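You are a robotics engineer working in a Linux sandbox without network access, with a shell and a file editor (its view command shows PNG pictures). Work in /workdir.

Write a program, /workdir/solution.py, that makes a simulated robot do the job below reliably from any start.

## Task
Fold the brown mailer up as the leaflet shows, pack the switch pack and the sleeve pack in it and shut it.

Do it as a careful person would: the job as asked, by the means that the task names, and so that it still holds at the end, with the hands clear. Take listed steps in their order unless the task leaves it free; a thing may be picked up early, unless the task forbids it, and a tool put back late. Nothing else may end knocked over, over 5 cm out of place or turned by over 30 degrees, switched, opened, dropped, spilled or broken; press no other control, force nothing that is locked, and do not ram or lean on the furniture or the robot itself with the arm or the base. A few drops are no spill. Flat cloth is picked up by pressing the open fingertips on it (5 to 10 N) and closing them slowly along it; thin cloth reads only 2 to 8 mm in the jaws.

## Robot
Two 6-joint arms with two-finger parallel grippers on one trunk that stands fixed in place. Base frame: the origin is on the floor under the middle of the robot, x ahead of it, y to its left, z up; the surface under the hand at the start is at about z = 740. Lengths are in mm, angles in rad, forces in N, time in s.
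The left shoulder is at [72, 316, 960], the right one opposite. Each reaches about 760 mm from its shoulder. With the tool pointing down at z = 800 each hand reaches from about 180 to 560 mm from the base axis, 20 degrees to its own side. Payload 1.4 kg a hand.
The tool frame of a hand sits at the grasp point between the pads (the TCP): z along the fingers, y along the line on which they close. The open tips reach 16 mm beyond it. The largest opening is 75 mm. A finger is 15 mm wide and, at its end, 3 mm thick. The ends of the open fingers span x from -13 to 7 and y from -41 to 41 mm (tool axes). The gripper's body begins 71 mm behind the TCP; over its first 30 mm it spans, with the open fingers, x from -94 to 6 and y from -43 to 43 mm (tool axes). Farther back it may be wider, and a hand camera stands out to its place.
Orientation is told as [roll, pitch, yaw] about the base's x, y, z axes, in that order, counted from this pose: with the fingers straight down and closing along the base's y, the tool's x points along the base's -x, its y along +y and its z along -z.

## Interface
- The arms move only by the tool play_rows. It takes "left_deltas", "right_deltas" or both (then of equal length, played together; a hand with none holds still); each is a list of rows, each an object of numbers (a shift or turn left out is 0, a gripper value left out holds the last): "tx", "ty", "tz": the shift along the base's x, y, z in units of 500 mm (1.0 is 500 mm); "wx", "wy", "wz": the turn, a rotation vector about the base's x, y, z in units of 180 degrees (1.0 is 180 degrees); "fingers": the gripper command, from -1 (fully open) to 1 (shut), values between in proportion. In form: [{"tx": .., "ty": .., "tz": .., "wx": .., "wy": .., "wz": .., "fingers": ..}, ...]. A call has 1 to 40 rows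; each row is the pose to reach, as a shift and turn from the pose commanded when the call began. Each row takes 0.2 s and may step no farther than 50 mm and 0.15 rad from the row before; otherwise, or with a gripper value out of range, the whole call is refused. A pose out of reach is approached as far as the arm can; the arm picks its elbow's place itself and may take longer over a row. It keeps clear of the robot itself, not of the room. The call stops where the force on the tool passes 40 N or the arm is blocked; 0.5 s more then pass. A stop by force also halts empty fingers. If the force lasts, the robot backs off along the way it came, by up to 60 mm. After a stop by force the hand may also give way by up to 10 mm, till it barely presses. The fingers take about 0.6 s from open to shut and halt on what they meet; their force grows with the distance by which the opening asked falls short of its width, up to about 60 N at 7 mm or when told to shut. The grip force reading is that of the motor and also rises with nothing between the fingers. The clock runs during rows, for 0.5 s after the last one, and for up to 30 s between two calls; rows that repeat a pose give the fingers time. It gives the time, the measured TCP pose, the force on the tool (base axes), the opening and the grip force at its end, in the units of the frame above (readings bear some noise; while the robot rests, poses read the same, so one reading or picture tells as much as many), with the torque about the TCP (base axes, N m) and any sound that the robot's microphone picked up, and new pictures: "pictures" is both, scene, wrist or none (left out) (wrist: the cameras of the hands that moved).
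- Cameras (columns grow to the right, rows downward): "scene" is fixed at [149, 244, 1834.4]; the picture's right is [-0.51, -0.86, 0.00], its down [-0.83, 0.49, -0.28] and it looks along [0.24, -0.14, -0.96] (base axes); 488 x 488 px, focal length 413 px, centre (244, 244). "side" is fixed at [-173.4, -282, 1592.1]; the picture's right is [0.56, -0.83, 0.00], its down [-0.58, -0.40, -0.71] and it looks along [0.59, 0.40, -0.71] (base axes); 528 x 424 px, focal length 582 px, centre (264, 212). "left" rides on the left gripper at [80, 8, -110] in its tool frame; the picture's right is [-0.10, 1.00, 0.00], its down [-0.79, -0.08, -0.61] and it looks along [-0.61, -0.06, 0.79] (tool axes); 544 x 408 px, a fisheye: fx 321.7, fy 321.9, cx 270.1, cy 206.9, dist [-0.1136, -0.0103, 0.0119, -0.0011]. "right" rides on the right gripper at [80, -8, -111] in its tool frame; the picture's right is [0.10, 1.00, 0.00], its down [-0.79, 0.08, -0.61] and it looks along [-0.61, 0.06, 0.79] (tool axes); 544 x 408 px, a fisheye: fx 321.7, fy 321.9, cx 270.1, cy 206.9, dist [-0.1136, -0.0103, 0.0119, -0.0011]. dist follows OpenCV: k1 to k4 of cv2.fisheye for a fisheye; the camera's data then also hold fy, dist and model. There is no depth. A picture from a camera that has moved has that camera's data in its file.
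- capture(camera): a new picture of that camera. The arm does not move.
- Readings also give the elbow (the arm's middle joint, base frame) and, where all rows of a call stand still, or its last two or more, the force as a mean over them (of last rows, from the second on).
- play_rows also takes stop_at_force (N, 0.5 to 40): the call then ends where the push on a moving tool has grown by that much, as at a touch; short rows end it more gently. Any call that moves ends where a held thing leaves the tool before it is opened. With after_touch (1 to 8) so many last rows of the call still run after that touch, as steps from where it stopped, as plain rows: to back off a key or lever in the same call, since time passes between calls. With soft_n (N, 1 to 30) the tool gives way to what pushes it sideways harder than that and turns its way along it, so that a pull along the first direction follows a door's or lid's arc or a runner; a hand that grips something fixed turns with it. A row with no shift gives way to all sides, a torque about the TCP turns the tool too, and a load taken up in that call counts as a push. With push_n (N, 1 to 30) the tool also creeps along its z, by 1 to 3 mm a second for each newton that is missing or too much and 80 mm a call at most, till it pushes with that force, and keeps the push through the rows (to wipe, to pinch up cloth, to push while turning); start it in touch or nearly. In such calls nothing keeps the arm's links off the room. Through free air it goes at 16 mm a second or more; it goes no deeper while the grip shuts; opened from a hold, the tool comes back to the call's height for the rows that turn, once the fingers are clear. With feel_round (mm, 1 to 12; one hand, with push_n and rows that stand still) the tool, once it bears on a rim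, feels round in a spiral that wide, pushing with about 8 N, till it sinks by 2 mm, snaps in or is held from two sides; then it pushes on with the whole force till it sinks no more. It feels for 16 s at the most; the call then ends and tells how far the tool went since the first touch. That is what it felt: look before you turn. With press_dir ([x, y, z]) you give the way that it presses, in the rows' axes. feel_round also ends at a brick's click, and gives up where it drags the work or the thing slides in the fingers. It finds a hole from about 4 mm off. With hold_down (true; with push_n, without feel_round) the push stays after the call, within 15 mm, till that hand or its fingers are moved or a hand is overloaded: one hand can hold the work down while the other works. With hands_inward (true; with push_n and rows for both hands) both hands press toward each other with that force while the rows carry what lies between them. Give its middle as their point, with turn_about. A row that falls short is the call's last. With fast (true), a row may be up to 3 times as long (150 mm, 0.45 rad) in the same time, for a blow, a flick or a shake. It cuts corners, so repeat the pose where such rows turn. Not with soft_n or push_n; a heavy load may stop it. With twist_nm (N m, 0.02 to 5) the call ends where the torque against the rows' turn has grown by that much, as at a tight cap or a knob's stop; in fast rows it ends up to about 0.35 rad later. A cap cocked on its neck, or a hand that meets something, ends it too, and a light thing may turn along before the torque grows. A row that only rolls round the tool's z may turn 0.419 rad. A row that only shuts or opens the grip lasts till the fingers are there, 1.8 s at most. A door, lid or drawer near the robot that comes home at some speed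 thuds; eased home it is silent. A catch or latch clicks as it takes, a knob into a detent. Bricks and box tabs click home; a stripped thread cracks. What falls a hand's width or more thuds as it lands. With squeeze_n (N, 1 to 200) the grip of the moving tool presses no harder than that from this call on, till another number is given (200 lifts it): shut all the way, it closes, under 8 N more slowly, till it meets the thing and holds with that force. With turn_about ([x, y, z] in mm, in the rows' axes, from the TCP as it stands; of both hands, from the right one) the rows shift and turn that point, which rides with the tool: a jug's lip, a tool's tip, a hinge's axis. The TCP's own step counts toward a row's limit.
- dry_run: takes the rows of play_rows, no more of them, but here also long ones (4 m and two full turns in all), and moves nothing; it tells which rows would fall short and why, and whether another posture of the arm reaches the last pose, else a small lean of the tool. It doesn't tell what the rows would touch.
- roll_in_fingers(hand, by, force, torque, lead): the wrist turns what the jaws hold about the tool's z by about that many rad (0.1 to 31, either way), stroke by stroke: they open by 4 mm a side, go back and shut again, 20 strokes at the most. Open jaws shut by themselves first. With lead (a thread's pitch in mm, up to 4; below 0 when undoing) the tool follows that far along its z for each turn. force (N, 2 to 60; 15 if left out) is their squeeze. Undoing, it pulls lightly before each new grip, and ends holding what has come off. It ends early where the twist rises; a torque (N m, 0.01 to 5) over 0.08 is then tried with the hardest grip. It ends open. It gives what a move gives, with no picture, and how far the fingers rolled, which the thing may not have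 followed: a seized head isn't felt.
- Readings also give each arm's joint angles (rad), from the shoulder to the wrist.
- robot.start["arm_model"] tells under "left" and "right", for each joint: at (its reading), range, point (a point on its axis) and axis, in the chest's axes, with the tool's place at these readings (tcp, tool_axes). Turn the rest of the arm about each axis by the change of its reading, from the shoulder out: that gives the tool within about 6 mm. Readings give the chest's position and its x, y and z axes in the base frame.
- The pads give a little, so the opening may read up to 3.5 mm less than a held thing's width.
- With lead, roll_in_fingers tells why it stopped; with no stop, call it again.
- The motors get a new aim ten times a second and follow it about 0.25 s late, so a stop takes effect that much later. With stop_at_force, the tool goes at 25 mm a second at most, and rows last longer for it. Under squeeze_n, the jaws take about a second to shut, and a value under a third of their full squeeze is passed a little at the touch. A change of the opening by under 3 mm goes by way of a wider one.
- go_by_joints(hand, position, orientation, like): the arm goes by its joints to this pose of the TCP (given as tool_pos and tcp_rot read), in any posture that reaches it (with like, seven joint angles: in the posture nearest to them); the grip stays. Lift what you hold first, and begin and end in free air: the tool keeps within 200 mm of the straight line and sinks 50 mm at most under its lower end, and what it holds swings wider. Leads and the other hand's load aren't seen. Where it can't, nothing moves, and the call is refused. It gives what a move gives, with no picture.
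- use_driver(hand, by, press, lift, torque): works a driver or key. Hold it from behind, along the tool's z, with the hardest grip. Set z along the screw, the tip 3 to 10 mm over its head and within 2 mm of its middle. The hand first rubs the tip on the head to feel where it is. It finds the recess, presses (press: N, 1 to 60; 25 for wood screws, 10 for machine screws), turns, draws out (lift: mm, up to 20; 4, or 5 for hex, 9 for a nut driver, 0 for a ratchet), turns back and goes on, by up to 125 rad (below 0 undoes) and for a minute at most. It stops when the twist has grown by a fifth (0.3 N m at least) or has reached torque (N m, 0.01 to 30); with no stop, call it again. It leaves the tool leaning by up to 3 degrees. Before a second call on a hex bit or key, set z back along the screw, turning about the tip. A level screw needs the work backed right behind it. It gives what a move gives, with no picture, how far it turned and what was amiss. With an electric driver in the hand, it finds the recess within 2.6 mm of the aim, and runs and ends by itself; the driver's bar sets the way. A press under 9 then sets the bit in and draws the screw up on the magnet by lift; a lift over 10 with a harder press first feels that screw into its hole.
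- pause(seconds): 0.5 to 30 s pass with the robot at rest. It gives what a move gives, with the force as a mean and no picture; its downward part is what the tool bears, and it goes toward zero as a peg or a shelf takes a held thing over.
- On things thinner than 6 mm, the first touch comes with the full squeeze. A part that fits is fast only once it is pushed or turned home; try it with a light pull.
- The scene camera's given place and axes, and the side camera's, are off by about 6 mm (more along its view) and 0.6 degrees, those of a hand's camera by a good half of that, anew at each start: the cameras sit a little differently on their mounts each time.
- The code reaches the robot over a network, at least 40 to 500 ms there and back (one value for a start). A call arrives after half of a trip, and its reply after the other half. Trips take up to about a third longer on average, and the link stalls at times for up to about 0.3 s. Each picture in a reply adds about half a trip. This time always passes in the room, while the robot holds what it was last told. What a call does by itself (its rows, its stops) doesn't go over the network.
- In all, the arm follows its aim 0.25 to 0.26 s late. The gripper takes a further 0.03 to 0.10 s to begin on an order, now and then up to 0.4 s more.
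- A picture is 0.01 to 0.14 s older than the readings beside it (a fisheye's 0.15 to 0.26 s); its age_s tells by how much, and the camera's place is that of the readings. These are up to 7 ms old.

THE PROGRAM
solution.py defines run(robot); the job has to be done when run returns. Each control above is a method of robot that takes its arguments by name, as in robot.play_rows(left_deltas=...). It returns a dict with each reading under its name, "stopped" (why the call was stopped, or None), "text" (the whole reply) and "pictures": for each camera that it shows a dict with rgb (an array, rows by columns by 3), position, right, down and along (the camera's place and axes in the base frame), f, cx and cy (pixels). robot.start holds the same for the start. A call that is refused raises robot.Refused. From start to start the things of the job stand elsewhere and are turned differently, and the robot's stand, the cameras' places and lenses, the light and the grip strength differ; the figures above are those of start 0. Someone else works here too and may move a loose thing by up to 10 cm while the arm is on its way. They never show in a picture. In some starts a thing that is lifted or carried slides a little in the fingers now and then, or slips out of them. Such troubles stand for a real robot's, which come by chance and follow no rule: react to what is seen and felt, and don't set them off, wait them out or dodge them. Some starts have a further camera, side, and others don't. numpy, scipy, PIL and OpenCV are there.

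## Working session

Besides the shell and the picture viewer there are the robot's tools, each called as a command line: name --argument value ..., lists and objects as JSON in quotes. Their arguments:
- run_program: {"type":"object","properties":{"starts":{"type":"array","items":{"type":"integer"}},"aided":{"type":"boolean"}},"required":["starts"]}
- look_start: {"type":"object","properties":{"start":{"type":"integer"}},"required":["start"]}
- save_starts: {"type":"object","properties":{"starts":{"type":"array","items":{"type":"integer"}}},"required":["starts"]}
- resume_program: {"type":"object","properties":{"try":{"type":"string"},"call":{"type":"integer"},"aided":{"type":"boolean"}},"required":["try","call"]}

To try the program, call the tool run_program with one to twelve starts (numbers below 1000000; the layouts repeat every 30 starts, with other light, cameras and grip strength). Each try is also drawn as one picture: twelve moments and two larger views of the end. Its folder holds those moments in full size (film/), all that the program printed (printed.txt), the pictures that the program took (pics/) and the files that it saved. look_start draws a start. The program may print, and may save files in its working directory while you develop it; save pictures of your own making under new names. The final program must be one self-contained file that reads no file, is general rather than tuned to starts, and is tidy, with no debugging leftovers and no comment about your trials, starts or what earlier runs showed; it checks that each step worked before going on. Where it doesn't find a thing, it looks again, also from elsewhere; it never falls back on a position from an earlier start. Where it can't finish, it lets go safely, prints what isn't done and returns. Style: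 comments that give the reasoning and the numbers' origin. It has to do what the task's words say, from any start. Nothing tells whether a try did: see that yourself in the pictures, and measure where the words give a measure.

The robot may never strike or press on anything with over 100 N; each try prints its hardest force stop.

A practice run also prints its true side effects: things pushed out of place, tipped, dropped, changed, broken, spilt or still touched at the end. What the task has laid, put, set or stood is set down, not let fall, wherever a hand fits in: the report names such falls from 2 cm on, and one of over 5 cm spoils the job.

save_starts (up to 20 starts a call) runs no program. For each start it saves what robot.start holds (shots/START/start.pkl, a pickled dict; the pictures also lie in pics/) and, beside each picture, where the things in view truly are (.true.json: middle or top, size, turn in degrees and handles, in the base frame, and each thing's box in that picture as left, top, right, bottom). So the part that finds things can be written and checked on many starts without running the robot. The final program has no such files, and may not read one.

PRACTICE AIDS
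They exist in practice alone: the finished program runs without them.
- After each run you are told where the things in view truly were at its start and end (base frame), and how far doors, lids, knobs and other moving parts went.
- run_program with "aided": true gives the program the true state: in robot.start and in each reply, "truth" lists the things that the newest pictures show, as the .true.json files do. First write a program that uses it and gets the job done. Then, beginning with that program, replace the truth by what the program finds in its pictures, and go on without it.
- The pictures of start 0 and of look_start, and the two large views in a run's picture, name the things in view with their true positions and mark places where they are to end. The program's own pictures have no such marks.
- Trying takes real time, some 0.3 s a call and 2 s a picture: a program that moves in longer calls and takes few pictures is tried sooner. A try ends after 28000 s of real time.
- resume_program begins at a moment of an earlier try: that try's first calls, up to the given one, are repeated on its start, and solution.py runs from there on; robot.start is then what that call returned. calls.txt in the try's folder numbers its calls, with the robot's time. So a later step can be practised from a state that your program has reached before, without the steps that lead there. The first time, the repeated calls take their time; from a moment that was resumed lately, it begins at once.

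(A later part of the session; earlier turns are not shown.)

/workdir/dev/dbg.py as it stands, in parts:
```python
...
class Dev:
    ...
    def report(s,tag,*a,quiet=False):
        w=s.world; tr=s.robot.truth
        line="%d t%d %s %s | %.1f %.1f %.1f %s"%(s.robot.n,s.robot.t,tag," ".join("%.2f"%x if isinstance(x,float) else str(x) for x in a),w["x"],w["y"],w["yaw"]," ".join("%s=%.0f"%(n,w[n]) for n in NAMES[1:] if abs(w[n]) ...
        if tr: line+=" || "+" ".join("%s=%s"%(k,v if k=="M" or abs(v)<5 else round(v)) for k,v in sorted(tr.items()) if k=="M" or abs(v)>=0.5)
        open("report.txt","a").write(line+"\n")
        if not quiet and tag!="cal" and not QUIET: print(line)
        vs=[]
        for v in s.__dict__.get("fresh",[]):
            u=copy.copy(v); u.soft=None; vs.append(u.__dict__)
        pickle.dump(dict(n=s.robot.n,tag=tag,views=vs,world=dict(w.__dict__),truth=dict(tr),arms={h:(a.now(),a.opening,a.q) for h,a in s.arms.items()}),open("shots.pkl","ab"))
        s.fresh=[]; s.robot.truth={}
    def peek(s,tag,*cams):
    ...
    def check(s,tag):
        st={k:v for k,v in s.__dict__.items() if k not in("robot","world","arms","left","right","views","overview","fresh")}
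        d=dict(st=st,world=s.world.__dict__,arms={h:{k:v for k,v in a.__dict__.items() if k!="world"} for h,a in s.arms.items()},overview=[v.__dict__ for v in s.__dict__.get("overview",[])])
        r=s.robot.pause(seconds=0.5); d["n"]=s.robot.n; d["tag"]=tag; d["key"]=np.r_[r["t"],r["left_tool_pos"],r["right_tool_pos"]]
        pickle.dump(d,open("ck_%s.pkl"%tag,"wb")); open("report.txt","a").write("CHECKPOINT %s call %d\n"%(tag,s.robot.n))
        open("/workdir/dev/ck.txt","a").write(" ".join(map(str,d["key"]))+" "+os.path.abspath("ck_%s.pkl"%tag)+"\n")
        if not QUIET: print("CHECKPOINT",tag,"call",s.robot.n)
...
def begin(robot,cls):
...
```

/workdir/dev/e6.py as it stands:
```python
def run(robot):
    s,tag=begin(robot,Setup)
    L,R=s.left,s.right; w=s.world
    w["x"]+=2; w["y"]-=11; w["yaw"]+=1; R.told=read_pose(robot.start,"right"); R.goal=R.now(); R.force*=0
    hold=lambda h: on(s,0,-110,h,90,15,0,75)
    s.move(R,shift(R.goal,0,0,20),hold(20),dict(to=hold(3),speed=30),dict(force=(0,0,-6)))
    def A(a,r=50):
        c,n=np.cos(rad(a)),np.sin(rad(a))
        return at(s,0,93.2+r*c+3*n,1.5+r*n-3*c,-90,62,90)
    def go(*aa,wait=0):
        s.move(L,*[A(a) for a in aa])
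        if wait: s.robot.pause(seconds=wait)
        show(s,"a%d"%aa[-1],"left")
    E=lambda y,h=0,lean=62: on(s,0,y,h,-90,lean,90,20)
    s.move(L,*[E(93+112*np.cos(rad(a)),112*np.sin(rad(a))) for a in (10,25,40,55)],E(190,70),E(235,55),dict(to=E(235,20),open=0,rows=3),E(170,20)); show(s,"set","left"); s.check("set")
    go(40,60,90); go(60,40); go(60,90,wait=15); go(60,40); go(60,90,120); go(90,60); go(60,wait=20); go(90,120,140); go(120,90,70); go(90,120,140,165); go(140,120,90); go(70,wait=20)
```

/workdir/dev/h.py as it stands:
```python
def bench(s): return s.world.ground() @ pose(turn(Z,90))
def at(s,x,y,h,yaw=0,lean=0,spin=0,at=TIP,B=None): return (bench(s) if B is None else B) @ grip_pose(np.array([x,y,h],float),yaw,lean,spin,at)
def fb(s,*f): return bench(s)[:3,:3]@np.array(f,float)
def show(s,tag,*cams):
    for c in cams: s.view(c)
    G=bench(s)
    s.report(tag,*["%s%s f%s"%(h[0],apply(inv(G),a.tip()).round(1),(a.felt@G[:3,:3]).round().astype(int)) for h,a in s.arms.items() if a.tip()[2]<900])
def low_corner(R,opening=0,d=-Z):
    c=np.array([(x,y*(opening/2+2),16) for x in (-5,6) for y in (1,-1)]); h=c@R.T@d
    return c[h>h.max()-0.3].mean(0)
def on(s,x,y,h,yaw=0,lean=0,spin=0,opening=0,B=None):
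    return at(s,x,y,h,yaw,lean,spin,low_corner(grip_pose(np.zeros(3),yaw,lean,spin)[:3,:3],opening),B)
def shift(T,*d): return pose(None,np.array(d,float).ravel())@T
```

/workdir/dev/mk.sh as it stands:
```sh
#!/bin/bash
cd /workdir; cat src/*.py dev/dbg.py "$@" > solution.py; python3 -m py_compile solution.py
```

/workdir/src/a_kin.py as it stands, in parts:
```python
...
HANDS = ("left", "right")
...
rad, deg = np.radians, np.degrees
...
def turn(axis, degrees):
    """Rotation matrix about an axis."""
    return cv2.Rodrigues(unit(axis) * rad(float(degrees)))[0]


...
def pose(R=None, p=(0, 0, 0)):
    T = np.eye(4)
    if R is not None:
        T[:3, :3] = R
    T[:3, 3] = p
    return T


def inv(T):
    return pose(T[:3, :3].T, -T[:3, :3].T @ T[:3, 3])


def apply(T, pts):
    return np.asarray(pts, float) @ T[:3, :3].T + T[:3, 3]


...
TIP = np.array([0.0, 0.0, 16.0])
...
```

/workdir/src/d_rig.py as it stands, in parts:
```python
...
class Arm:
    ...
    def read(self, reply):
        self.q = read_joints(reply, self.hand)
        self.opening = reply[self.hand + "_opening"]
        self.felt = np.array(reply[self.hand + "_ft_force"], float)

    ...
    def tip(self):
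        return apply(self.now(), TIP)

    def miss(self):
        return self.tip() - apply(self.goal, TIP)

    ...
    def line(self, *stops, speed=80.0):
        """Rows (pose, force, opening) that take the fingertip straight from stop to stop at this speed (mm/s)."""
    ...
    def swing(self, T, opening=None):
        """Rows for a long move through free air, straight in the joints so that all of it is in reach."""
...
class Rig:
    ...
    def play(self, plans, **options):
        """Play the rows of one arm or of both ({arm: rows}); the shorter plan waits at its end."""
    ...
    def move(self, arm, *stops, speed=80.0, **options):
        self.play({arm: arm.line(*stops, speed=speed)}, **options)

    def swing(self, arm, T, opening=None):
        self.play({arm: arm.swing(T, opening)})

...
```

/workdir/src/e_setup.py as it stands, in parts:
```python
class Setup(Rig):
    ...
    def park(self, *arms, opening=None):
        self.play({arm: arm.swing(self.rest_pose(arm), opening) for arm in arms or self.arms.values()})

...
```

resume_program --try "runs/020_start26" --call 53 --aided true

```text
start 26: the program ran to its end; ended at 170 s after 31 calls; force stops 0; side effects: sm box right side is still touched; picture: runs/022_start26/film.png
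truly, at the start (base frame, mm): brown mailer middle [392.0, 27.0, 742.0], turned -76.0 degrees; switch pack middle [404.0, -317.0, 749.0], turned -107.0 degrees; brown mailer inside top [395.0, 28.0, 743.0], turned -76.0 degrees; sleeve pack middle [565.0, 377.0, 748.0], turned 3.0 degrees; brown mailer right front ear middle [336.0, -105.0, 742.0], turned to -0.0 degrees (shut 90.0, open 0.0); brown mailer right outer wall middle [421.0, -93.0, 742.0], turned to -0.0 degrees (shut 90.0, open 0.0); brown mailer right wall top middle [429.0, -126.0, 742.0], turned to -0.0 degrees (shut 90.0, open 0.0); brown mailer right inner wall middle [437.0, -158.0, 742.0], turned to -0.0 degrees (shut 90.0, open 0.0); brown mailer front wall middle [307.0, 7.0, 742.0], turned to -0.0 degrees (shut 90.0, open 0.0); brown mailer right back ear middle [502.0, -64.0, 742.0], turned to -0.0 degrees (shut 90.0, open 0.0); brown mailer back wall middle [476.0, 48.0, 742.0], turned to -0.0 degrees (shut 90.0, open 0.0); brown mailer left front ear middle [281.0, 119.0, 742.0], turned to -0.0 degrees (shut 90.0, open 0.0); brown mailer left inner wall middle [346.0, 213.0, 742.0], turned to -0.0 degrees (shut 90.0, open 0.0); brown mailer left outer wall middle [362.0, 148.0, 742.0], turned to -0.0 degrees (shut 90.0, open 0.0); brown mailer right lid wing middle [584.0, -33.0, 742.0], turned to -0.0 degrees (shut 90.0, open 0.0); brown mailer left wall top middle [354.0, 181.0, 742.0], turned to -0.0 degrees (shut 90.0, open 0.0)
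truly, at the end (base frame, mm): brown mailer middle [395.0, 14.0, 742.0], turned -75.0 degrees; switch pack middle [404.0, -317.0, 749.0], turned -107.0 degrees; brown mailer inside top [399.0, 15.0, 743.0], turned -75.0 degrees; sleeve pack middle [565.0, 377.0, 748.0], turned 3.0 degrees; brown mailer right outer wall middle [426.0, -105.0, 741.0], turned to 0.2 degrees (shut 90.0, open 0.0); brown mailer left outer wall middle [363.0, 134.0, 742.0], turned to -0.7 degrees (shut 90.0, open 0.0); brown mailer right wall top middle [435.0, -138.0, 741.0], turned to 0.1 degrees (shut 90.0, open 0.0); brown mailer left wall top middle [355.0, 167.0, 742.0], turned to 0.4 degrees (shut 90.0, open 0.0); brown mailer left inner wall middle [346.0, 199.0, 742.0], turned to 0.5 degrees (shut 90.0, open 0.0); brown mailer right front ear middle [341.0, -119.0, 742.0], turned to 0.5 degrees (shut 90.0, open 0.0); brown mailer right inner wall middle [444.0, -170.0, 742.0], turned to -0.0 degrees (shut 90.0, open 0.0); brown mailer right back ear middle [507.0, -75.0, 742.0], turned to 0.6 degrees (shut 90.0, open 0.0); brown mailer left front ear middle [283.0, 104.0, 742.0], turned to -0.1 degrees (shut 90.0, open 0.0); brown mailer left back ear middle [448.0, 147.0, 742.0], turned to -0.1 degrees (shut 90.0, open 0.0); brown mailer front wall middle [311.0, -8.0, 742.0], turned to 0.0 degrees (shut 90.0, open 0.0); brown mailer back wall middle [479.0, 37.0, 742.0], turned to 0.0 degrees (shut 90.0, open 0.0)
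truly, parts that move: brown mailer right front ear turns from 90 (shut) to 0 (open) degrees: -0 at the start, -0 to 0.6 on the way, 0.5 at the end; brown mailer right outer wall turns from 90 (shut) to 0 (open) degrees: -0 at the start, -0 to 0.2 on the way, 0.2 at the end; brown mailer right wall top turns from 90 (shut) to 0 (open) degrees: -0 at the start, -0 to 0.1 on the way, 0.1 at the end; brown mailer right inner wall turns from 90 (shut) to 0 (open) degrees: -0 at the start, -0 to -0 on the way, -0 at the end; brown mailer front wall turns from 90 (shut) to 0 (open) degrees: -0 at the start, -0 to 0.1 on the way, 0 at the end; brown mailer right back ear turns from 90 (shut) to 0 (open) degrees: -0 at the start, -0 to 0.6 on the way, 0.6 at the end; brown mailer back wall turns from 90 (shut) to 0 (open) degrees: -0 at the start, -0 to -0 on the way, 0 at the end; brown mailer left front ear turns from 90 (shut) to 0 (open) degrees: -0 at the start, -0.1 to -0 on the way, -0.1 at the end
resumed /workdir/runs/020_start26/ck_under.pkl mismatch 0.7
56 t89 set l[ -1.  163.8  29.1] f[ 2  0 -2] r[  -1.6 -101.6    3.4] f[-1  1 10] | 393.9 9.4 -75.6  || M=(395, 14, 742, -75, 0) bearR=0.6 fearR=0.6 innerL=0.6 outerL=-0.8
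CHECKPOINT set call 57
59 t92 a90 l[-0.4 96.2 50.2] f[ 0  2 -2] r[  -1.6 -101.6    3.4] f[ 0  1 10] | 393.9 9.4 -75.6  || M=(395, 14, 742, -75, 0) bearR=0.6 fearR=0.6 innerL=0.6 outerL=-0.8
61 t94 a40 l[  1.6 132.9  28.7] f[ 0 -1  0] r[  -1.6 -101.6    3.4] f[ 0  1 10] | 393.9 9.4 -75.6  || M=(395, 14, 742, -75, 0) bearR=0.6 fearR=0.6 innerL=0.6 outerL=-0.8
64 t111 a90 l[ 0.3 95.4 51.6] f[-1  1 -1] r[  -1.7 -101.2    3.4] f[ 0  1 11] | 393.9 9.4 -75.6  || M=(395, 14, 742, -75, 0) bearR=0.6 fearR=0.6 innerL=0.6 outerL=-0.8
66 t113 a40 l[  1.3 133.   28.9] f[0 0 1] r[  -1.7 -101.2    3.4] f[ 0  0 10] | 393.9 9.4 -75.6  || M=(395, 14, 742, -75, 0) bearR=0.6 fearR=0.6 innerL=0.6 outerL=-0.8
68 t115 a120 l[ 0.9 70.3 44.7] f[-2  2  2] r[  -1.7 -101.2    3.4] f[ 0  0 10] | 393.9 9.4 -75.6  || M=(395, 14, 742, -75, 0) bearR=0.6 fearR=0.6 innerL=0.6 outerL=-0.8
70 t117 a60 l[ -3.1 121.7  39.1] f[-2 -1  2] r[  -1.7 -101.2    3.4] f[ 0  0 10] | 393.9 9.4 -75.6  || M=(395, 14, 742, -75, 0) bearR=0.6 fearR=0.6 innerL=0.6 outerL=-0.8
73 t138 a60 l[ -2.8 122.6  39. ] f[ 0 -1  1] r[  -1.7 -101.2    3.4] f[-1  1 10] | 393.9 9.4 -75.6  || M=(395, 14, 742, -75, 0) bearR=0.6 fearR=0.6 innerL=0.6 outerL=-0.7
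75 t140 a140 l[ 0.4 56.8 33.6] f[-1  1  1] r[  -1.6 -101.2    3.2] f[ 0 -1 10] | 393.9 9.4 -75.6  || M=(395, 14, 742, -75, 0) bearR=0.6 fearR=0.6 innerL=0.6 outerL=-0.7
77 t143 a70 l[ -0.4 113.6  44.5] f[ 0 -2  2] r[  -1.6 -101.2    3.2] f[-1 -1 10] | 393.9 9.4 -75.6  || M=(395, 14, 742, -75, 0) bearR=0.6 fearR=0.6 innerL=0.6 outerL=-0.7
79 t145 a165 l[ 0.3 44.8 15.2] f[-1  1  2] r[  -1.6 -101.2    3.2] f[-1  0 10] | 393.9 9.4 -75.6  || M=(395, 14, 742, -75, 0) bearR=0.6 fearR=0.5 innerL=0.6 outerL=-0.7
81 t147 a90 l[-0.4 95.9 49.3] f[ 2 -3 -4] r[  -1.6 -101.2    3.2] f[-1  0 10] | 393.9 9.4 -75.6  || M=(395, 14, 742, -75, 0) bearR=0.6 fearR=0.5 innerL=0.6 outerL=-0.7
84 t169 a70 l[ -1.8 113.8  45. ] f[-1 -1  2] r[  -1.6 -101.2    3.2] f[-1  0 10] | 393.9 9.4 -75.6  || M=(395, 14, 742, -75, 0) bearR=0.6 fearR=0.5 innerL=0.5 outerL=-0.7
```

```bash
cd /workdir && python3 - <<'E'
s=open('dev/e6.py').read()
s=s.replace("""s.move(L,*[E(93+112*np.cos(rad(a)),112*np.sin(rad(a))) for a in (10,25,40,55)],E(190,70),E(235,55),dict(to=E(235,20),open=0,rows=3),E(170,20)); show(s,"set","left"); s.check("set")""","""for y,h in ((195,15),(185,35),(173,50),(158,60),(140,68),(190,30),(225,10)):
        s.move(L,E(y,h)); show(s,"p%d,%d"%(y,h),"left")
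    if s.last.get("outerL",0)<15: return
    s.move(L,dict(open=0,rows=3),E(170,5)); show(s,"set","left"); s.check("set")""")
open('dev/e6.py','w').write(s)
s=open('dev/dbg.py').read()
s=s.replace("s.fresh=[]; s.robot.truth={}","s.fresh=[]; s.__dict__.setdefault('last',{}).update(tr); s.robot.truth={}").replace("abs(v)>=0.5","abs(v)>=1")
open('dev/dbg.py','w').write(s)
s=open('dev/h.py').read()
s=s.replace('''apply(inv(G),a.tip()).round(1),(a.felt@G[:3,:3]).round().astype(int)) for h,a in s.arms.items() if a.tip()[2]<900])''','''ii(apply(inv(G),a.tip())),ii(a.felt@G[:3,:3])) for h,a in s.arms.items() if a.tip()[2]<900 and (h in cams or not set(cams)&set(HANDS))])
def ii(v): return "("+",".join("%d"%round(x) for x in v)+")"''')
open('dev/h.py','w').write(s)
E
bash dev/mk.sh dev/h.py dev/e6.py
```

```text
(no output)
```

resume_program --try "runs/020_start26" --call 53 --aided true

```text
start 26: the program ran to its end; ended at 94 s after 15 calls; force stops 0; side effects: sm box right side is still touched; picture: runs/023_start26/film.png
truly, at the start (base frame, mm): brown mailer middle [392.0, 27.0, 742.0], turned -76.0 degrees; switch pack middle [404.0, -317.0, 749.0], turned -107.0 degrees; brown mailer inside top [395.0, 28.0, 743.0], turned -76.0 degrees; sleeve pack middle [565.0, 377.0, 748.0], turned 3.0 degrees; brown mailer right front ear middle [336.0, -105.0, 742.0], turned to -0.0 degrees (shut 90.0, open 0.0); brown mailer right outer wall middle [421.0, -93.0, 742.0], turned to -0.0 degrees (shut 90.0, open 0.0); brown mailer right wall top middle [429.0, -126.0, 742.0], turned to -0.0 degrees (shut 90.0, open 0.0); brown mailer right inner wall middle [437.0, -158.0, 742.0], turned to -0.0 degrees (shut 90.0, open 0.0); brown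 mailer front wall middle [307.0, 7.0, 742.0], turned to -0.0 degrees (shut 90.0, open 0.0); brown mailer right back ear middle [502.0, -64.0, 742.0], turned to -0.0 degrees (shut 90.0, open 0.0); brown mailer back wall middle [476.0, 48.0, 742.0], turned to -0.0 degrees (shut 90.0, open 0.0); brown mailer left front ear middle [281.0, 119.0, 742.0], turned to -0.0 degrees (shut 90.0, open 0.0); brown mailer left inner wall middle [346.0, 213.0, 742.0], turned to -0.0 degrees (shut 90.0, open 0.0); brown mailer left outer wall middle [362.0, 148.0, 742.0], turned to -0.0 degrees (shut 90.0, open 0.0); brown mailer right lid wing middle [584.0, -33.0, 742.0], turned to -0.0 degrees (shut 90.0, open 0.0); brown mailer left wall top middle [354.0, 181.0, 742.0], turned to -0.0 degrees (shut 90.0, open 0.0)
truly, at the end (base frame, mm): brown mailer middle [397.0, 10.0, 741.0], turned -75.0 degrees; switch pack middle [404.0, -317.0, 749.0], turned -107.0 degrees; brown mailer inside top [401.0, 11.0, 743.0], turned -75.0 degrees; sleeve pack middle [565.0, 377.0, 748.0], turned 3.0 degrees; brown mailer right outer wall middle [428.0, -110.0, 741.0], turned to -0.0 degrees (shut 90.0, open 0.0); brown mailer left inner wall middle [349.0, 195.0, 743.0], turned to 1.2 degrees (shut 90.0, open 0.0); brown mailer right wall top middle [437.0, -143.0, 741.0], turned to 0.1 degrees (shut 90.0, open 0.0); brown mailer left wall top middle [357.0, 163.0, 742.0], turned to 1.1 degrees (shut 90.0, open 0.0); brown mailer right front ear middle [343.0, -123.0, 742.0], turned to 1.4 degrees (shut 90.0, open 0.0); brown mailer right inner wall middle [445.0, -175.0, 742.0], turned to -0.0 degrees (shut 90.0, open 0.0); brown mailer right back ear middle [509.0, -80.0, 742.0], turned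 to 1.4 degrees (shut 90.0, open 0.0); brown mailer left outer wall middle [366.0, 130.0, 742.0], turned to 0.1 degrees (shut 90.0, open 0.0); brown mailer front wall middle [313.0, -12.0, 742.0], turned to 0.1 degrees (shut 90.0, open 0.0); brown mailer back wall middle [481.0, 32.0, 741.0], turned to 0.0 degrees (shut 90.0, open 0.0); brown mailer left front ear middle [285.0, 100.0, 742.0], turned to -0.0 degrees (shut 90.0, open 0.0); brown mailer left back ear middle [451.0, 143.0, 742.0], turned to 0.0 degrees (shut 90.0, open 0.0)
truly, parts that move: brown mailer right front ear turns from 90 (shut) to 0 (open) degrees: -0 at the start, -0 to 11 on the way, 1.4 at the end; brown mailer right outer wall turns from 90 (shut) to 0 (open) degrees: -0 at the start, -0 to 11.8 on the way, -0 at the end; brown mailer right wall top turns from 90 (shut) to 0 (open) degrees: -0 at the start, -0 to 0.1 on the way, 0.1 at the end; brown mailer right inner wall turns from 90 (shut) to 0 (open) degrees: -0 at the start, -0 to -0 on the way, -0 at the end; brown mailer front wall turns from 90 (shut) to 0 (open) degrees: -0 at the start, -0 to 0.1 on the way, 0.1 at the end; brown mailer right back ear turns from 90 (shut) to 0 (open) degrees: -0 at the start, -0 to 10.8 on the way, 1.4 at the end; brown mailer back wall turns from 90 (shut) to 0 (open) degrees: -0 at the start, -0 to 2 on the way, 0 at the end; brown mailer left front ear turns from 90 (shut) to 0 (open) degrees: -0 at the start, -0 to -0 on the way, -0 at the end
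resumed /workdir/runs/020_start26/ck_under.pkl mismatch 0.7
56 t84 p195,15 l(7,199,18) f(3,6,-2) | 393.9 9.4 -75.6  || M=(396, 11, 741, -75, 0) innerL=3.6 outerL=3.5 topL=3.9
58 t86 p185,35 l(2,183,39) f(1,1,-3) | 393.9 9.4 -75.6  || M=(397, 10, 747, -75, 3) bearR=3.0 fearR=3.0 innerL=4.0 outerL=7 outerR=3.2 topL=4.5
60 t87 p173,50 l(1,171,53) f(2,1,-3) | 393.9 9.4 -75.6  || M=(397, 9, 751, -75, 6) bearR=5 fearR=5 innerL=4.3 outerL=9 outerR=6 topL=4.9
62 t88 p158,60 l(0,155,64) f(3,3,-3) | 393.9 9.4 -75.6  || M=(397, 9, 755, -75, 9) back=1.3 bearR=8 fearR=8 innerL=3.7 outerL=11 outerR=9 topL=4.5
64 t90 p140,68 l(0,138,73) f(1,2,-3) | 393.9 9.4 -75.6  || M=(397, 8, 760, -75, 12) back=2.0 bearR=11 fearR=11 innerL=1.6 outerL=13 outerR=12 topL=2.6
66 t91 p190,30 l(1,185,38) f(-3,-2,1) | 393.9 9.4 -75.6  || M=(397, 10, 749, -75, 5) bearR=4.2 fearR=4.3 innerL=2.5 outerL=4.9 outerR=4.6 topL=2.7
68 t93 p225,10 l(2,219,18) f(-2,-1,2) | 393.9 9.4 -75.6  || M=(397, 10, 741, -75, 0) bearR=1.4 fearR=1.4 innerL=1.2 topL=1.1
```

```bash
cd /workdir && sed -i 's/hold=lambda h: on(s,0,-110,h,90,15,0,75)/hold=lambda h: on(s,0,-60,h,90,30,0,75)/' dev/e6.py && bash dev/mk.sh dev/h.py dev/e6.py
```

```text
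(no output)
```

resume_program --try "runs/020_start26" --call 53 --aided true

```text
start 26: the program ran to its end; ended at 177 s after 45 calls; force stops 0; side effects: sm box is still touched; picture: runs/024_start26/film.png
truly, at the start (base frame, mm): brown mailer middle [392.0, 27.0, 742.0], turned -76.0 degrees; switch pack middle [404.0, -317.0, 749.0], turned -107.0 degrees; brown mailer inside top [395.0, 28.0, 743.0], turned -76.0 degrees; sleeve pack middle [565.0, 377.0, 748.0], turned 3.0 degrees; brown mailer right front ear middle [336.0, -105.0, 742.0], turned to -0.0 degrees (shut 90.0, open 0.0); brown mailer right outer wall middle [421.0, -93.0, 742.0], turned to -0.0 degrees (shut 90.0, open 0.0); brown mailer right wall top middle [429.0, -126.0, 742.0], turned to -0.0 degrees (shut 90.0, open 0.0); brown mailer right inner wall middle [437.0, -158.0, 742.0], turned to -0.0 degrees (shut 90.0, open 0.0); brown mailer front wall middle [307.0, 7.0, 742.0], turned to -0.0 degrees (shut 90.0, open 0.0); brown mailer right back ear middle [502.0, -64.0, 742.0], turned to -0.0 degrees (shut 90.0, open 0.0); brown mailer back wall middle [476.0, 48.0, 742.0], turned to -0.0 degrees (shut 90.0, open 0.0); brown mailer left front ear middle [281.0, 119.0, 742.0], turned to -0.0 degrees (shut 90.0, open 0.0); brown mailer left inner wall middle [346.0, 213.0, 742.0], turned to -0.0 degrees (shut 90.0, open 0.0); brown mailer left outer wall middle [362.0, 148.0, 742.0], turned to -0.0 degrees (shut 90.0, open 0.0); brown mailer right lid wing middle [584.0, -33.0, 742.0], turned to -0.0 degrees (shut 90.0, open 0.0); brown mailer left wall top middle [354.0, 181.0, 742.0], turned to -0.0 degrees (shut 90.0, open 0.0)
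truly, at the end (base frame, mm): brown mailer middle [399.0, 8.0, 741.0], turned -74.0 degrees; switch pack middle [404.0, -317.0, 749.0], turned -107.0 degrees; brown mailer inside top [403.0, 9.0, 743.0], turned -74.0 degrees; sleeve pack middle [565.0, 377.0, 748.0], turned 3.0 degrees; brown mailer left wall top middle [368.0, 115.0, 803.0], turned to 0.9 degrees (shut 90.0, open 0.0); brown mailer left outer wall middle [371.0, 106.0, 771.0], turned to 73.4 degrees (shut 90.0, open 0.0); brown mailer left inner wall middle [366.0, 124.0, 836.0], turned to 0.9 degrees (shut 90.0, open 0.0); brown mailer right outer wall middle [433.0, -111.0, 742.0], turned to 0.2 degrees (shut 90.0, open 0.0); brown mailer left front ear middle [285.0, 95.0, 742.0], turned to 0.0 degrees (shut 90.0, open 0.0); brown mailer front wall middle [315.0, -16.0, 742.0], turned to 0.0 degrees (shut 90.0, open 0.0); brown mailer right front ear middle [348.0, -126.0, 742.0], turned to 0.0 degrees (shut 90.0, open 0.0); brown mailer right wall top middle [442.0, -144.0, 742.0], turned to -0.0 degrees (shut 90.0, open 0.0); brown mailer left back ear middle [450.0, 142.0, 742.0], turned to 0.2 degrees (shut 90.0, open 0.0); brown mailer right back ear middle [513.0, -79.0, 742.0], turned to 0.0 degrees (shut 90.0, open 0.0); brown mailer back wall middle [483.0, 32.0, 741.0], turned to 0.0 degrees (shut 90.0, open 0.0); brown mailer right inner wall middle [451.0, -176.0, 742.0], turned to -0.0 degrees (shut 90.0, open 0.0)
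truly, parts that move: brown mailer right front ear turns from 90 (shut) to 0 (open) degrees: -0 at the start, -0 to -0 on the way, 0 at the end; brown mailer right outer wall turns from 90 (shut) to 0 (open) degrees: -0 at the start, -0 to 0.2 on the way, 0.2 at the end; brown mailer right wall top turns from 90 (shut) to 0 (open) degrees: -0 at the start, -0 to -0 on the way, -0 at the end; brown mailer right inner wall turns from 90 (shut) to 0 (open) degrees: -0 at the start, -0 to -0 on the way, -0 at the end; brown mailer front wall turns from 90 (shut) to 0 (open) degrees: -0 at the start, -0 to 0.1 on the way, 0 at the end; brown mailer right back ear turns from 90 (shut) to 0 (open) degrees: -0 at the start, -0 to -0 on the way, 0 at the end; brown mailer back wall turns from 90 (shut) to 0 (open) degrees: -0 at the start, -0 to -0 on the way, 0 at the end; brown mailer left front ear turns from 90 (shut) to 0 (open) degrees: -0 at the start, -0 to -0 on the way, 0 at the end
resumed /workdir/runs/020_start26/ck_under.pkl mismatch 0.7
56 t84 p195,15 l(4,201,17) f(2,8,-2) | 393.9 9.4 -75.6  || M=(396, 12, 741, -75, 0) innerL=2.7 outerL=3.8 topL=3.1
58 t86 p185,35 l(4,189,36) f(1,5,-2) | 393.9 9.4 -75.6  || M=(397, 10, 741, -75, 0) innerL=10 outerL=7 topL=10
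60 t87 p173,50 l(1,172,51) f(3,1,-3) | 393.9 9.4 -75.6  || M=(397, 10, 741, -75, 0) innerL=7 outerL=20 topL=8
62 t88 p158,60 l(1,156,64) f(2,2,-4) | 393.9 9.4 -75.6  || M=(397, 10, 741, -75, 0) innerL=6 outerL=33 topL=7
64 t90 p140,68 l(1,138,75) f(3,3,-1) | 393.9 9.4 -75.6  || M=(397, 10, 741, -75, 0) innerL=1.7 outerL=50 topL=3.3
66 t91 p190,30 l(1,184,38) f(-1,-1,1) | 393.9 9.4 -75.6  || M=(397, 10, 741, -75, 0) innerL=1.4 outerL=21 topL=1.3
68 t93 p225,10 l(2,219,19) f(-2,-1,-1) | 393.9 9.4 -75.6  || M=(397, 10, 741, -75, 0) outerL=15
70 t95 set l(-2,165,14) f(1,0,-1) | 393.9 9.4 -75.6  || M=(397, 10, 741, -75, 0) outerL=24 topL=1.0
CHECKPOINT set call 71
73 t99 a90 l(-1,100,45) f(1,3,-4) | 393.9 9.4 -75.6  || M=(397, 10, 741, -75, 0) innerL=1.0 outerL=76 topL=1.0
75 t101 a40 l(1,134,28) f(-1,0,1) | 393.9 9.4 -75.6  || M=(397, 10, 741, -75, 0) innerL=1.0 outerL=40 topL=1.0
78 t118 a90 l(-1,98,46) f(1,2,-2) | 393.9 9.4 -75.6  || M=(397, 10, 741, -75, 0) innerL=1.1 outerL=79 topL=1.1
80 t120 a40 l(1,133,28) f(-3,-2,3) | 393.9 9.4 -75.6  || M=(398, 10, 741, -75, 0) innerL=1.0 outerL=44 topL=1.1
82 t122 a120 l(-1,71,46) f(1,3,0) | 393.9 9.4 -75.6  || M=(398, 10, 741, -75, 0) innerL=1.0 outerL=111 topL=1.0
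84 t123 a60 l(-1,121,40) f(0,-1,1) | 393.9 9.4 -75.6  || M=(398, 10, 741, -75, 0) innerL=1.0 outerL=53 topL=1.0
87 t145 a60 l(-2,122,40) f(-1,-1,0) | 393.9 9.4 -75.6  || M=(398, 10, 741, -75, 0) innerL=1.0 outerL=53 topL=1.0
89 t147 a140 l(0,56,36) f(0,2,1) | 393.9 9.4 -75.6  || M=(398, 10, 741, -75, 0) innerL=1.0 outerL=132
91 t150 a70 l(-1,113,45) f(1,-1,1) | 393.9 9.4 -75.6  || M=(398, 10, 741, -75, 0) innerL=1.0 outerL=66
93 t152 a165 l(1,48,32) f(-2,8,9) | 393.9 9.4 -75.6  || M=(399, 8, 741, -74, 0) innerL=1.0 outerL=141
95 t154 a90 l(-3,98,48) f(-2,0,-2) | 393.9 9.4 -75.6  || M=(399, 8, 741, -74, 0) outerL=77
98 t176 a70 l(-4,114,44) f(1,-1,3) | 393.9 9.4 -75.6  || M=(399, 8, 741, -74, 0) outerL=73
```

```bash
cd /workdir
cat > dev/e6.py <<'E'
def run(robot):
    s,tag=begin(robot,Setup)
    L,R=s.left,s.right; w=s.world
    hold=lambda h: on(s,0,110,h,-90,20,0,75)
    P=lambda t,h,sp=0,o=0: on(s,-20-t*0.35,-90+t*0.94,h,20,0,sp,o)
    s.play({L:L.swing(hold(25),75),R:R.swing(P(0,25),0)})
    s.play({L:L.line(hold(3),dict(force=(0,0,-18)),speed=30),R:R.line(P(0,3),dict(force=(0,0,-8)),speed=30)}); show(s,"low")
    for t in (20,40,60,80,40,0,-20,-40,0):
        s.move(R,dict(to=P(t,3),force=(0,0,-8)),speed=30); show(s,"t%d"%t)
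    s.play({L:L.line(hold(60)),R:R.line(P(0,25),dict(open=75,rows=3))}); s.park(L); show(s,"free","right")
    s.move(R,P(0,3,0,75),dict(force=(0,0,-8)),speed=30)
    for t in (20,40,60,20,0,-20,0):
        s.move(R,dict(to=P(t,3),force=(0,0,-8)),speed=30); show(s,"t%d"%t,"right")
    for sp in (10,-10,-25):
        s.move(R,dict(to=P(0,3,sp),force=(0,0,-8),rows=6),speed=30); show(s,"sp%d"%sp,"right")
E
bash dev/mk.sh dev/h.py dev/e6.py
```

```text
(no output)
```

resume_program --try "runs/011_start26" --call 30 --aided true

```text
start 26: the program crashed; ended at 63 s after 6 calls; force stops 0; side effects: sm box is still touched; sm box left side is still touched; picture: runs/025_start26/film.png
truly, at the start (base frame, mm): brown mailer middle [392.0, 27.0, 742.0], turned -76.0 degrees; switch pack middle [404.0, -317.0, 749.0], turned -107.0 degrees; brown mailer inside top [395.0, 28.0, 743.0], turned -76.0 degrees; sleeve pack middle [565.0, 377.0, 748.0], turned 3.0 degrees; brown mailer right front ear middle [336.0, -105.0, 742.0], turned to -0.0 degrees (shut 90.0, open 0.0); brown mailer right outer wall middle [421.0, -93.0, 742.0], turned to -0.0 degrees (shut 90.0, open 0.0); brown mailer right wall top middle [429.0, -126.0, 742.0], turned to -0.0 degrees (shut 90.0, open 0.0); brown mailer right inner wall middle [437.0, -158.0, 742.0], turned to -0.0 degrees (shut 90.0, open 0.0); brown mailer front wall middle [307.0, 7.0, 742.0], turned to -0.0 degrees (shut 90.0, open 0.0); brown mailer right back ear middle [502.0, -64.0, 742.0], turned to -0.0 degrees (shut 90.0, open 0.0); brown mailer back wall middle [476.0, 48.0, 742.0], turned to -0.0 degrees (shut 90.0, open 0.0); brown mailer left front ear middle [281.0, 119.0, 742.0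], turned to -0.0 degrees (shut 90.0, open 0.0); brown mailer left inner wall middle [346.0, 213.0, 742.0], turned to -0.0 degrees (shut 90.0, open 0.0); brown mailer left outer wall middle [362.0, 148.0, 742.0], turned to -0.0 degrees (shut 90.0, open 0.0); brown mailer right lid wing middle [584.0, -33.0, 742.0], turned to -0.0 degrees (shut 90.0, open 0.0); brown mailer left wall top middle [354.0, 181.0, 742.0], turned to -0.0 degrees (shut 90.0, open 0.0)
truly, at the end (base frame, mm): brown mailer middle [391.0, 27.0, 741.0], turned -76.0 degrees; switch pack middle [404.0, -317.0, 749.0], turned -107.0 degrees; brown mailer inside top [395.0, 28.0, 743.0], turned -76.0 degrees; sleeve pack middle [565.0, 377.0, 748.0], turned 3.0 degrees; brown mailer left outer wall middle [362.0, 148.0, 741.0], turned to -0.0 degrees (shut 90.0, open 0.0); brown mailer left wall top middle [354.0, 181.0, 741.0], turned to 0.2 degrees (shut 90.0, open 0.0); brown mailer right outer wall middle [421.0, -93.0, 742.0], turned to 0.0 degrees (shut 90.0, open 0.0); brown mailer right front ear middle [336.0, -105.0, 742.0], turned to 0.0 degrees (shut 90.0, open 0.0); brown mailer front wall middle [307.0, 7.0, 742.0], turned to 0.1 degrees (shut 90.0, open 0.0); brown mailer left inner wall middle [346.0, 213.0, 742.0], turned to -0.0 degrees (shut 90.0, open 0.0); brown mailer left front ear middle [281.0, 119.0, 742.0], turned to 0.0 degrees (shut 90.0, open 0.0); brown mailer left back ear middle [447.0, 159.0, 741.0], turned to 0.0 degrees (shut 90.0, open 0.0); brown mailer right wall top middle [429.0, -126.0, 742.0], turned to -0.0 degrees (shut 90.0, open 0.0); brown mailer right back ear middle [502.0, -64.0, 742.0], turned to 0.0 degrees (shut 90.0, open 0.0); brown mailer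 back wall middle [476.0, 48.0, 741.0], turned to 0.0 degrees (shut 90.0, open 0.0); brown mailer right inner wall middle [437.0, -158.0, 742.0], turned to -0.0 degrees (shut 90.0, open 0.0)
truly, parts that move: brown mailer right front ear turns from 90 (shut) to 0 (open) degrees: -0 at the start, -0 to -0 on the way, 0 at the end; brown mailer right outer wall turns from 90 (shut) to 0 (open) degrees: -0 at the start, -0 to -0 on the way, 0 at the end; brown mailer right wall top turns from 90 (shut) to 0 (open) degrees: -0 at the start, -0 to -0 on the way, -0 at the end; brown mailer right inner wall turns from 90 (shut) to 0 (open) degrees: -0 at the start, -0 to -0 on the way, -0 at the end; brown mailer front wall turns from 90 (shut) to 0 (open) degrees: -0 at the start, -0 to 0.1 on the way, 0.1 at the end; brown mailer right back ear turns from 90 (shut) to 0 (open) degrees: -0 at the start, -0 to -0 on the way, 0 at the end; brown mailer back wall turns from 90 (shut) to 0 (open) degrees: -0 at the start, -0 to -0 on the way, 0 at the end; brown mailer left front ear turns from 90 (shut) to 0 (open) degrees: -0 at the start, -0 to -0 on the way, 0 at the end
resumed /workdir/runs/011_start26/ck_cal.pkl mismatch 0.6
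32 t57 low l(-1,104,7) f(-1,1,23) r(-22,-88,1) f(0,0,10) | 391.9 20.4 -76.6 
33 t58 t20 l(-1,104,7) f(-2,1,23) r(-23,-87,2) f(1,-2,8) | 391.9 20.4 -76.6 
34 t60 t40 l(-1,104,7) f(-2,2,23) r(-24,-83,2) f(-1,-6,8) | 391.9 20.4 -76.6 
35 t62 t60 l(-1,104,7) f(-2,0,24) r(-29,-67,3) f(-1,-7,8) | 391.9 20.4 -76.6 
   # 36 right hand out of reach, approached as far as the arm can: row 2 (row 2: the arm would meet the other arm; short by 5.0 mm and 0.0 rad)
Traceback (most recent call last):
  File "solution.py", line 882, in run
    s.move(R,dict(to=P(t,3),force=(0,0,-8)),speed=30); show(s,"t%d"%t)
    ~~~~~~^^^^^^^^^^^^^^^^^^^^^^^^^^^^^^^^^^^^^^^^^^^
  File "solution.py", line 689, in move
    self.play({arm: arm.line(*stops, speed=speed)}, **options)
    ~~~~~~~~~^^^^^^^^^^^^^^^^^^^^^^^^^^^^^^^^^^^^^^^^^^^^^^^^^
  File "solution.py", line 664, in play
    self._send(steps[k:k + 40], options)
    ~~~~~~~~~~^^^^^^^^^^^^^^^^^^^^^^^^^^
  File "solution.py", line 818, in _send
    try: super()._send(steps,options)
         ~~~~~~~~~~~~~^^^^^^^^^^^^^^^
  File "solution.py", line 686, in _send
    raise Trouble(reply["stopped"] or short[0])
<run_path>.Trouble: right hand out of reach, approached as far as the arm can: row 2 (row 2: the arm would meet the other arm; short by 5.0 mm and 0.0 rad)
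```

```bash
cd /workdir && cat > dev/e6.py <<'E'
def run(robot):
    s,tag=begin(robot,Setup)
    L,R=s.left,s.right; w=s.world
    P=lambda t,h,sp=0,r=0: on(s,-20-t*0.35+r*.94,-50+t*0.94+r*.35,h,20,10,sp,75)
    s.swing(R,P(0,25),75)
    s.move(R,P(0,3),dict(force=(0,0,-6)),speed=30); show(s,"low","right")
    for t in (30,60,20,-20,0):
        s.move(R,dict(to=P(t,3),force=(0,0,-6)),speed=30); show(s,"t%d"%t,"right")
    for sp in (10,-10,-25):
        T=P(0,3); c=apply(T,TIP); Q=turn(Z,sp)
        s.move(R,dict(to=pose(Q,c-Q@c)@T,force=(0,0,-6),rows=6),speed=30); show(s,"sp%d"%sp,"right")
    for d in (1,1,1,-1,-1,-1):
        v=fb(s,.94,.35,0)*d; R.goal=shift(R.goal,R.miss()); F=v*3-6*Z
        s.move(R,dict(force=F),dict(to=shift(R.goal,v*20),force=F),speed=30); show(s,"r%d"%d,"right")
E
bash dev/mk.sh dev/h.py dev/e6.py
```

```text
(no output)
```

resume_program --try "runs/011_start26" --call 30 --aided true

```text
start 26: the program ran to its end; ended at 85 s after 31 calls; force stops 0; side effects: sm box is still touched; picture: runs/026_start26/film.png
truly, at the start (base frame, mm): brown mailer middle [392.0, 27.0, 742.0], turned -76.0 degrees; switch pack middle [404.0, -317.0, 749.0], turned -107.0 degrees; brown mailer inside top [395.0, 28.0, 743.0], turned -76.0 degrees; sleeve pack middle [565.0, 377.0, 748.0], turned 3.0 degrees; brown mailer right front ear middle [336.0, -105.0, 742.0], turned to -0.0 degrees (shut 90.0, open 0.0); brown mailer right outer wall middle [421.0, -93.0, 742.0], turned to -0.0 degrees (shut 90.0, open 0.0); brown mailer right wall top middle [429.0, -126.0, 742.0], turned to -0.0 degrees (shut 90.0, open 0.0); brown mailer right inner wall middle [437.0, -158.0, 742.0], turned to -0.0 degrees (shut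 90.0, open 0.0); brown mailer front wall middle [307.0, 7.0, 742.0], turned to -0.0 degrees (shut 90.0, open 0.0); brown mailer right back ear middle [502.0, -64.0, 742.0], turned to -0.0 degrees (shut 90.0, open 0.0); brown mailer back wall middle [476.0, 48.0, 742.0], turned to -0.0 degrees (shut 90.0, open 0.0); brown mailer left front ear middle [281.0, 119.0, 742.0], turned to -0.0 degrees (shut 90.0, open 0.0); brown mailer left inner wall middle [346.0, 213.0, 742.0], turned to -0.0 degrees (shut 90.0, open 0.0); brown mailer left outer wall middle [362.0, 148.0, 742.0], turned to -0.0 degrees (shut 90.0, open 0.0); brown mailer right lid wing middle [584.0, -33.0, 742.0], turned to -0.0 degrees (shut 90.0, open 0.0); brown mailer left wall top middle [354.0, 181.0, 742.0], turned to -0.0 degrees (shut 90.0, open 0.0)
truly, at the end (base frame, mm): brown mailer middle [387.0, 17.0, 741.0], turned -74.0 degrees; switch pack middle [404.0, -317.0, 749.0], turned -107.0 degrees; brown mailer inside top [391.0, 19.0, 743.0], turned -74.0 degrees; sleeve pack middle [565.0, 377.0, 748.0], turned 3.0 degrees; brown mailer front wall middle [304.0, -7.0, 742.0], turned to 0.1 degrees (shut 90.0, open 0.0); brown mailer right front ear middle [337.0, -117.0, 742.0], turned to 0.0 degrees (shut 90.0, open 0.0); brown mailer right outer wall middle [422.0, -102.0, 742.0], turned to 0.0 degrees (shut 90.0, open 0.0); brown mailer right wall top middle [431.0, -134.0, 742.0], turned to 0.0 degrees (shut 90.0, open 0.0); brown mailer back wall middle [471.0, 42.0, 742.0], turned to 0.0 degrees (shut 90.0, open 0.0); brown mailer right back ear middle [502.0, -69.0, 742.0], turned to 0.0 degrees (shut 90.0, open 0.0); brown mailer right inner wall middle [441.0, -166.0, 742.0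], turned to 0.0 degrees (shut 90.0, open 0.0); brown mailer left front ear middle [273.0, 104.0, 742.0], turned to 0.0 degrees (shut 90.0, open 0.0); brown mailer left outer wall middle [353.0, 137.0, 742.0], turned to 0.0 degrees (shut 90.0, open 0.0); brown mailer left back ear middle [437.0, 152.0, 742.0], turned to 0.0 degrees (shut 90.0, open 0.0); brown mailer left wall top middle [343.0, 169.0, 742.0], turned to 0.0 degrees (shut 90.0, open 0.0); brown mailer lid middle [553.0, 66.0, 742.0], turned to -0.0 degrees (shut 90.0, open 0.0)
truly, parts that move: brown mailer right front ear turns from 90 (shut) to 0 (open) degrees: -0 at the start, -0 to -0 on the way, 0 at the end; brown mailer right outer wall turns from 90 (shut) to 0 (open) degrees: -0 at the start, -0 to -0 on the way, 0 at the end; brown mailer right wall top turns from 90 (shut) to 0 (open) degrees: -0 at the start, -0 to -0 on the way, 0 at the end; brown mailer right inner wall turns from 90 (shut) to 0 (open) degrees: -0 at the start, -0 to -0 on the way, 0 at the end; brown mailer front wall turns from 90 (shut) to 0 (open) degrees: -0 at the start, -0 to 0.1 on the way, 0.1 at the end; brown mailer right back ear turns from 90 (shut) to 0 (open) degrees: -0 at the start, -0 to -0 on the way, 0 at the end; brown mailer back wall turns from 90 (shut) to 0 (open) degrees: -0 at the start, -0 to -0 on the way, 0 at the end; brown mailer left front ear turns from 90 (shut) to 0 (open) degrees: -0 at the start, -0 to -0 on the way, 0 at the end
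resumed /workdir/runs/011_start26/ck_cal.pkl mismatch 0.6
33 t56 low r(-18,-47,3) f(0,-1,7) | 391.9 20.4 -76.6  || M=(391, 27, 741, -76, 0)
35 t58 t30 r(-21,-37,5) f(-1,-4,4) | 391.9 20.4 -76.6  || M=(388, 33, 742, -77, 0)
37 t60 t60 r(-30,-10,6) f(-3,-7,6) | 391.9 20.4 -76.6  || M=(378, 49, 741, -78, 0)
39 t63 t20 r(-28,-14,5) f(2,4,5) | 391.9 20.4 -76.6  || M=(379, 47, 741, -78, 0)
41 t65 t-20 r(-14,-49,5) f(1,4,6) | 391.9 20.4 -76.6  || M=(392, 23, 741, -75, 0)
43 t67 t0 r(-14,-52,3) f(-2,-4,7) | 391.9 20.4 -76.6  || M=(393, 20, 741, -74, 0)
45 t69 sp10 r(-9,-48,3) f(2,0,4) | 391.9 20.4 -76.6  || M=(393, 20, 741, -74, 0)
47 t71 sp-10 r(-20,-54,3) f(-2,-2,8) | 391.9 20.4 -76.6  || M=(393, 20, 741, -74, 0)
49 t73 sp-25 r(-30,-55,3) f(-5,-3,8) | 391.9 20.4 -76.6  || M=(393, 20, 741, -74, 0)
51 t75 r1 r(-14,-51,3) f(-7,-4,6) | 391.9 20.4 -76.6  || M=(400, 25, 741, -74, 0)
53 t77 r1 r(1,-44,3) f(-6,-1,6) | 391.9 20.4 -76.6  || M=(408, 30, 741, -74, 0)
55 t79 r1 r(17,-37,3) f(-6,-2,6) | 391.9 20.4 -76.6  || M=(416, 36, 741, -73, 0)
57 t81 r-1 r(-3,-45,4) f(7,3,4) | 391.9 20.4 -76.6  || M=(406, 28, 741, -74, 0)
59 t83 r-1 r(-23,-53,3) f(5,2,4) | 391.9 20.4 -76.6  || M=(397, 23, 741, -74, 0)
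61 t85 r-1 r(-42,-60,4) f(4,1,6) | 391.9 20.4 -76.6  || M=(387, 17, 741, -74, 0)
```

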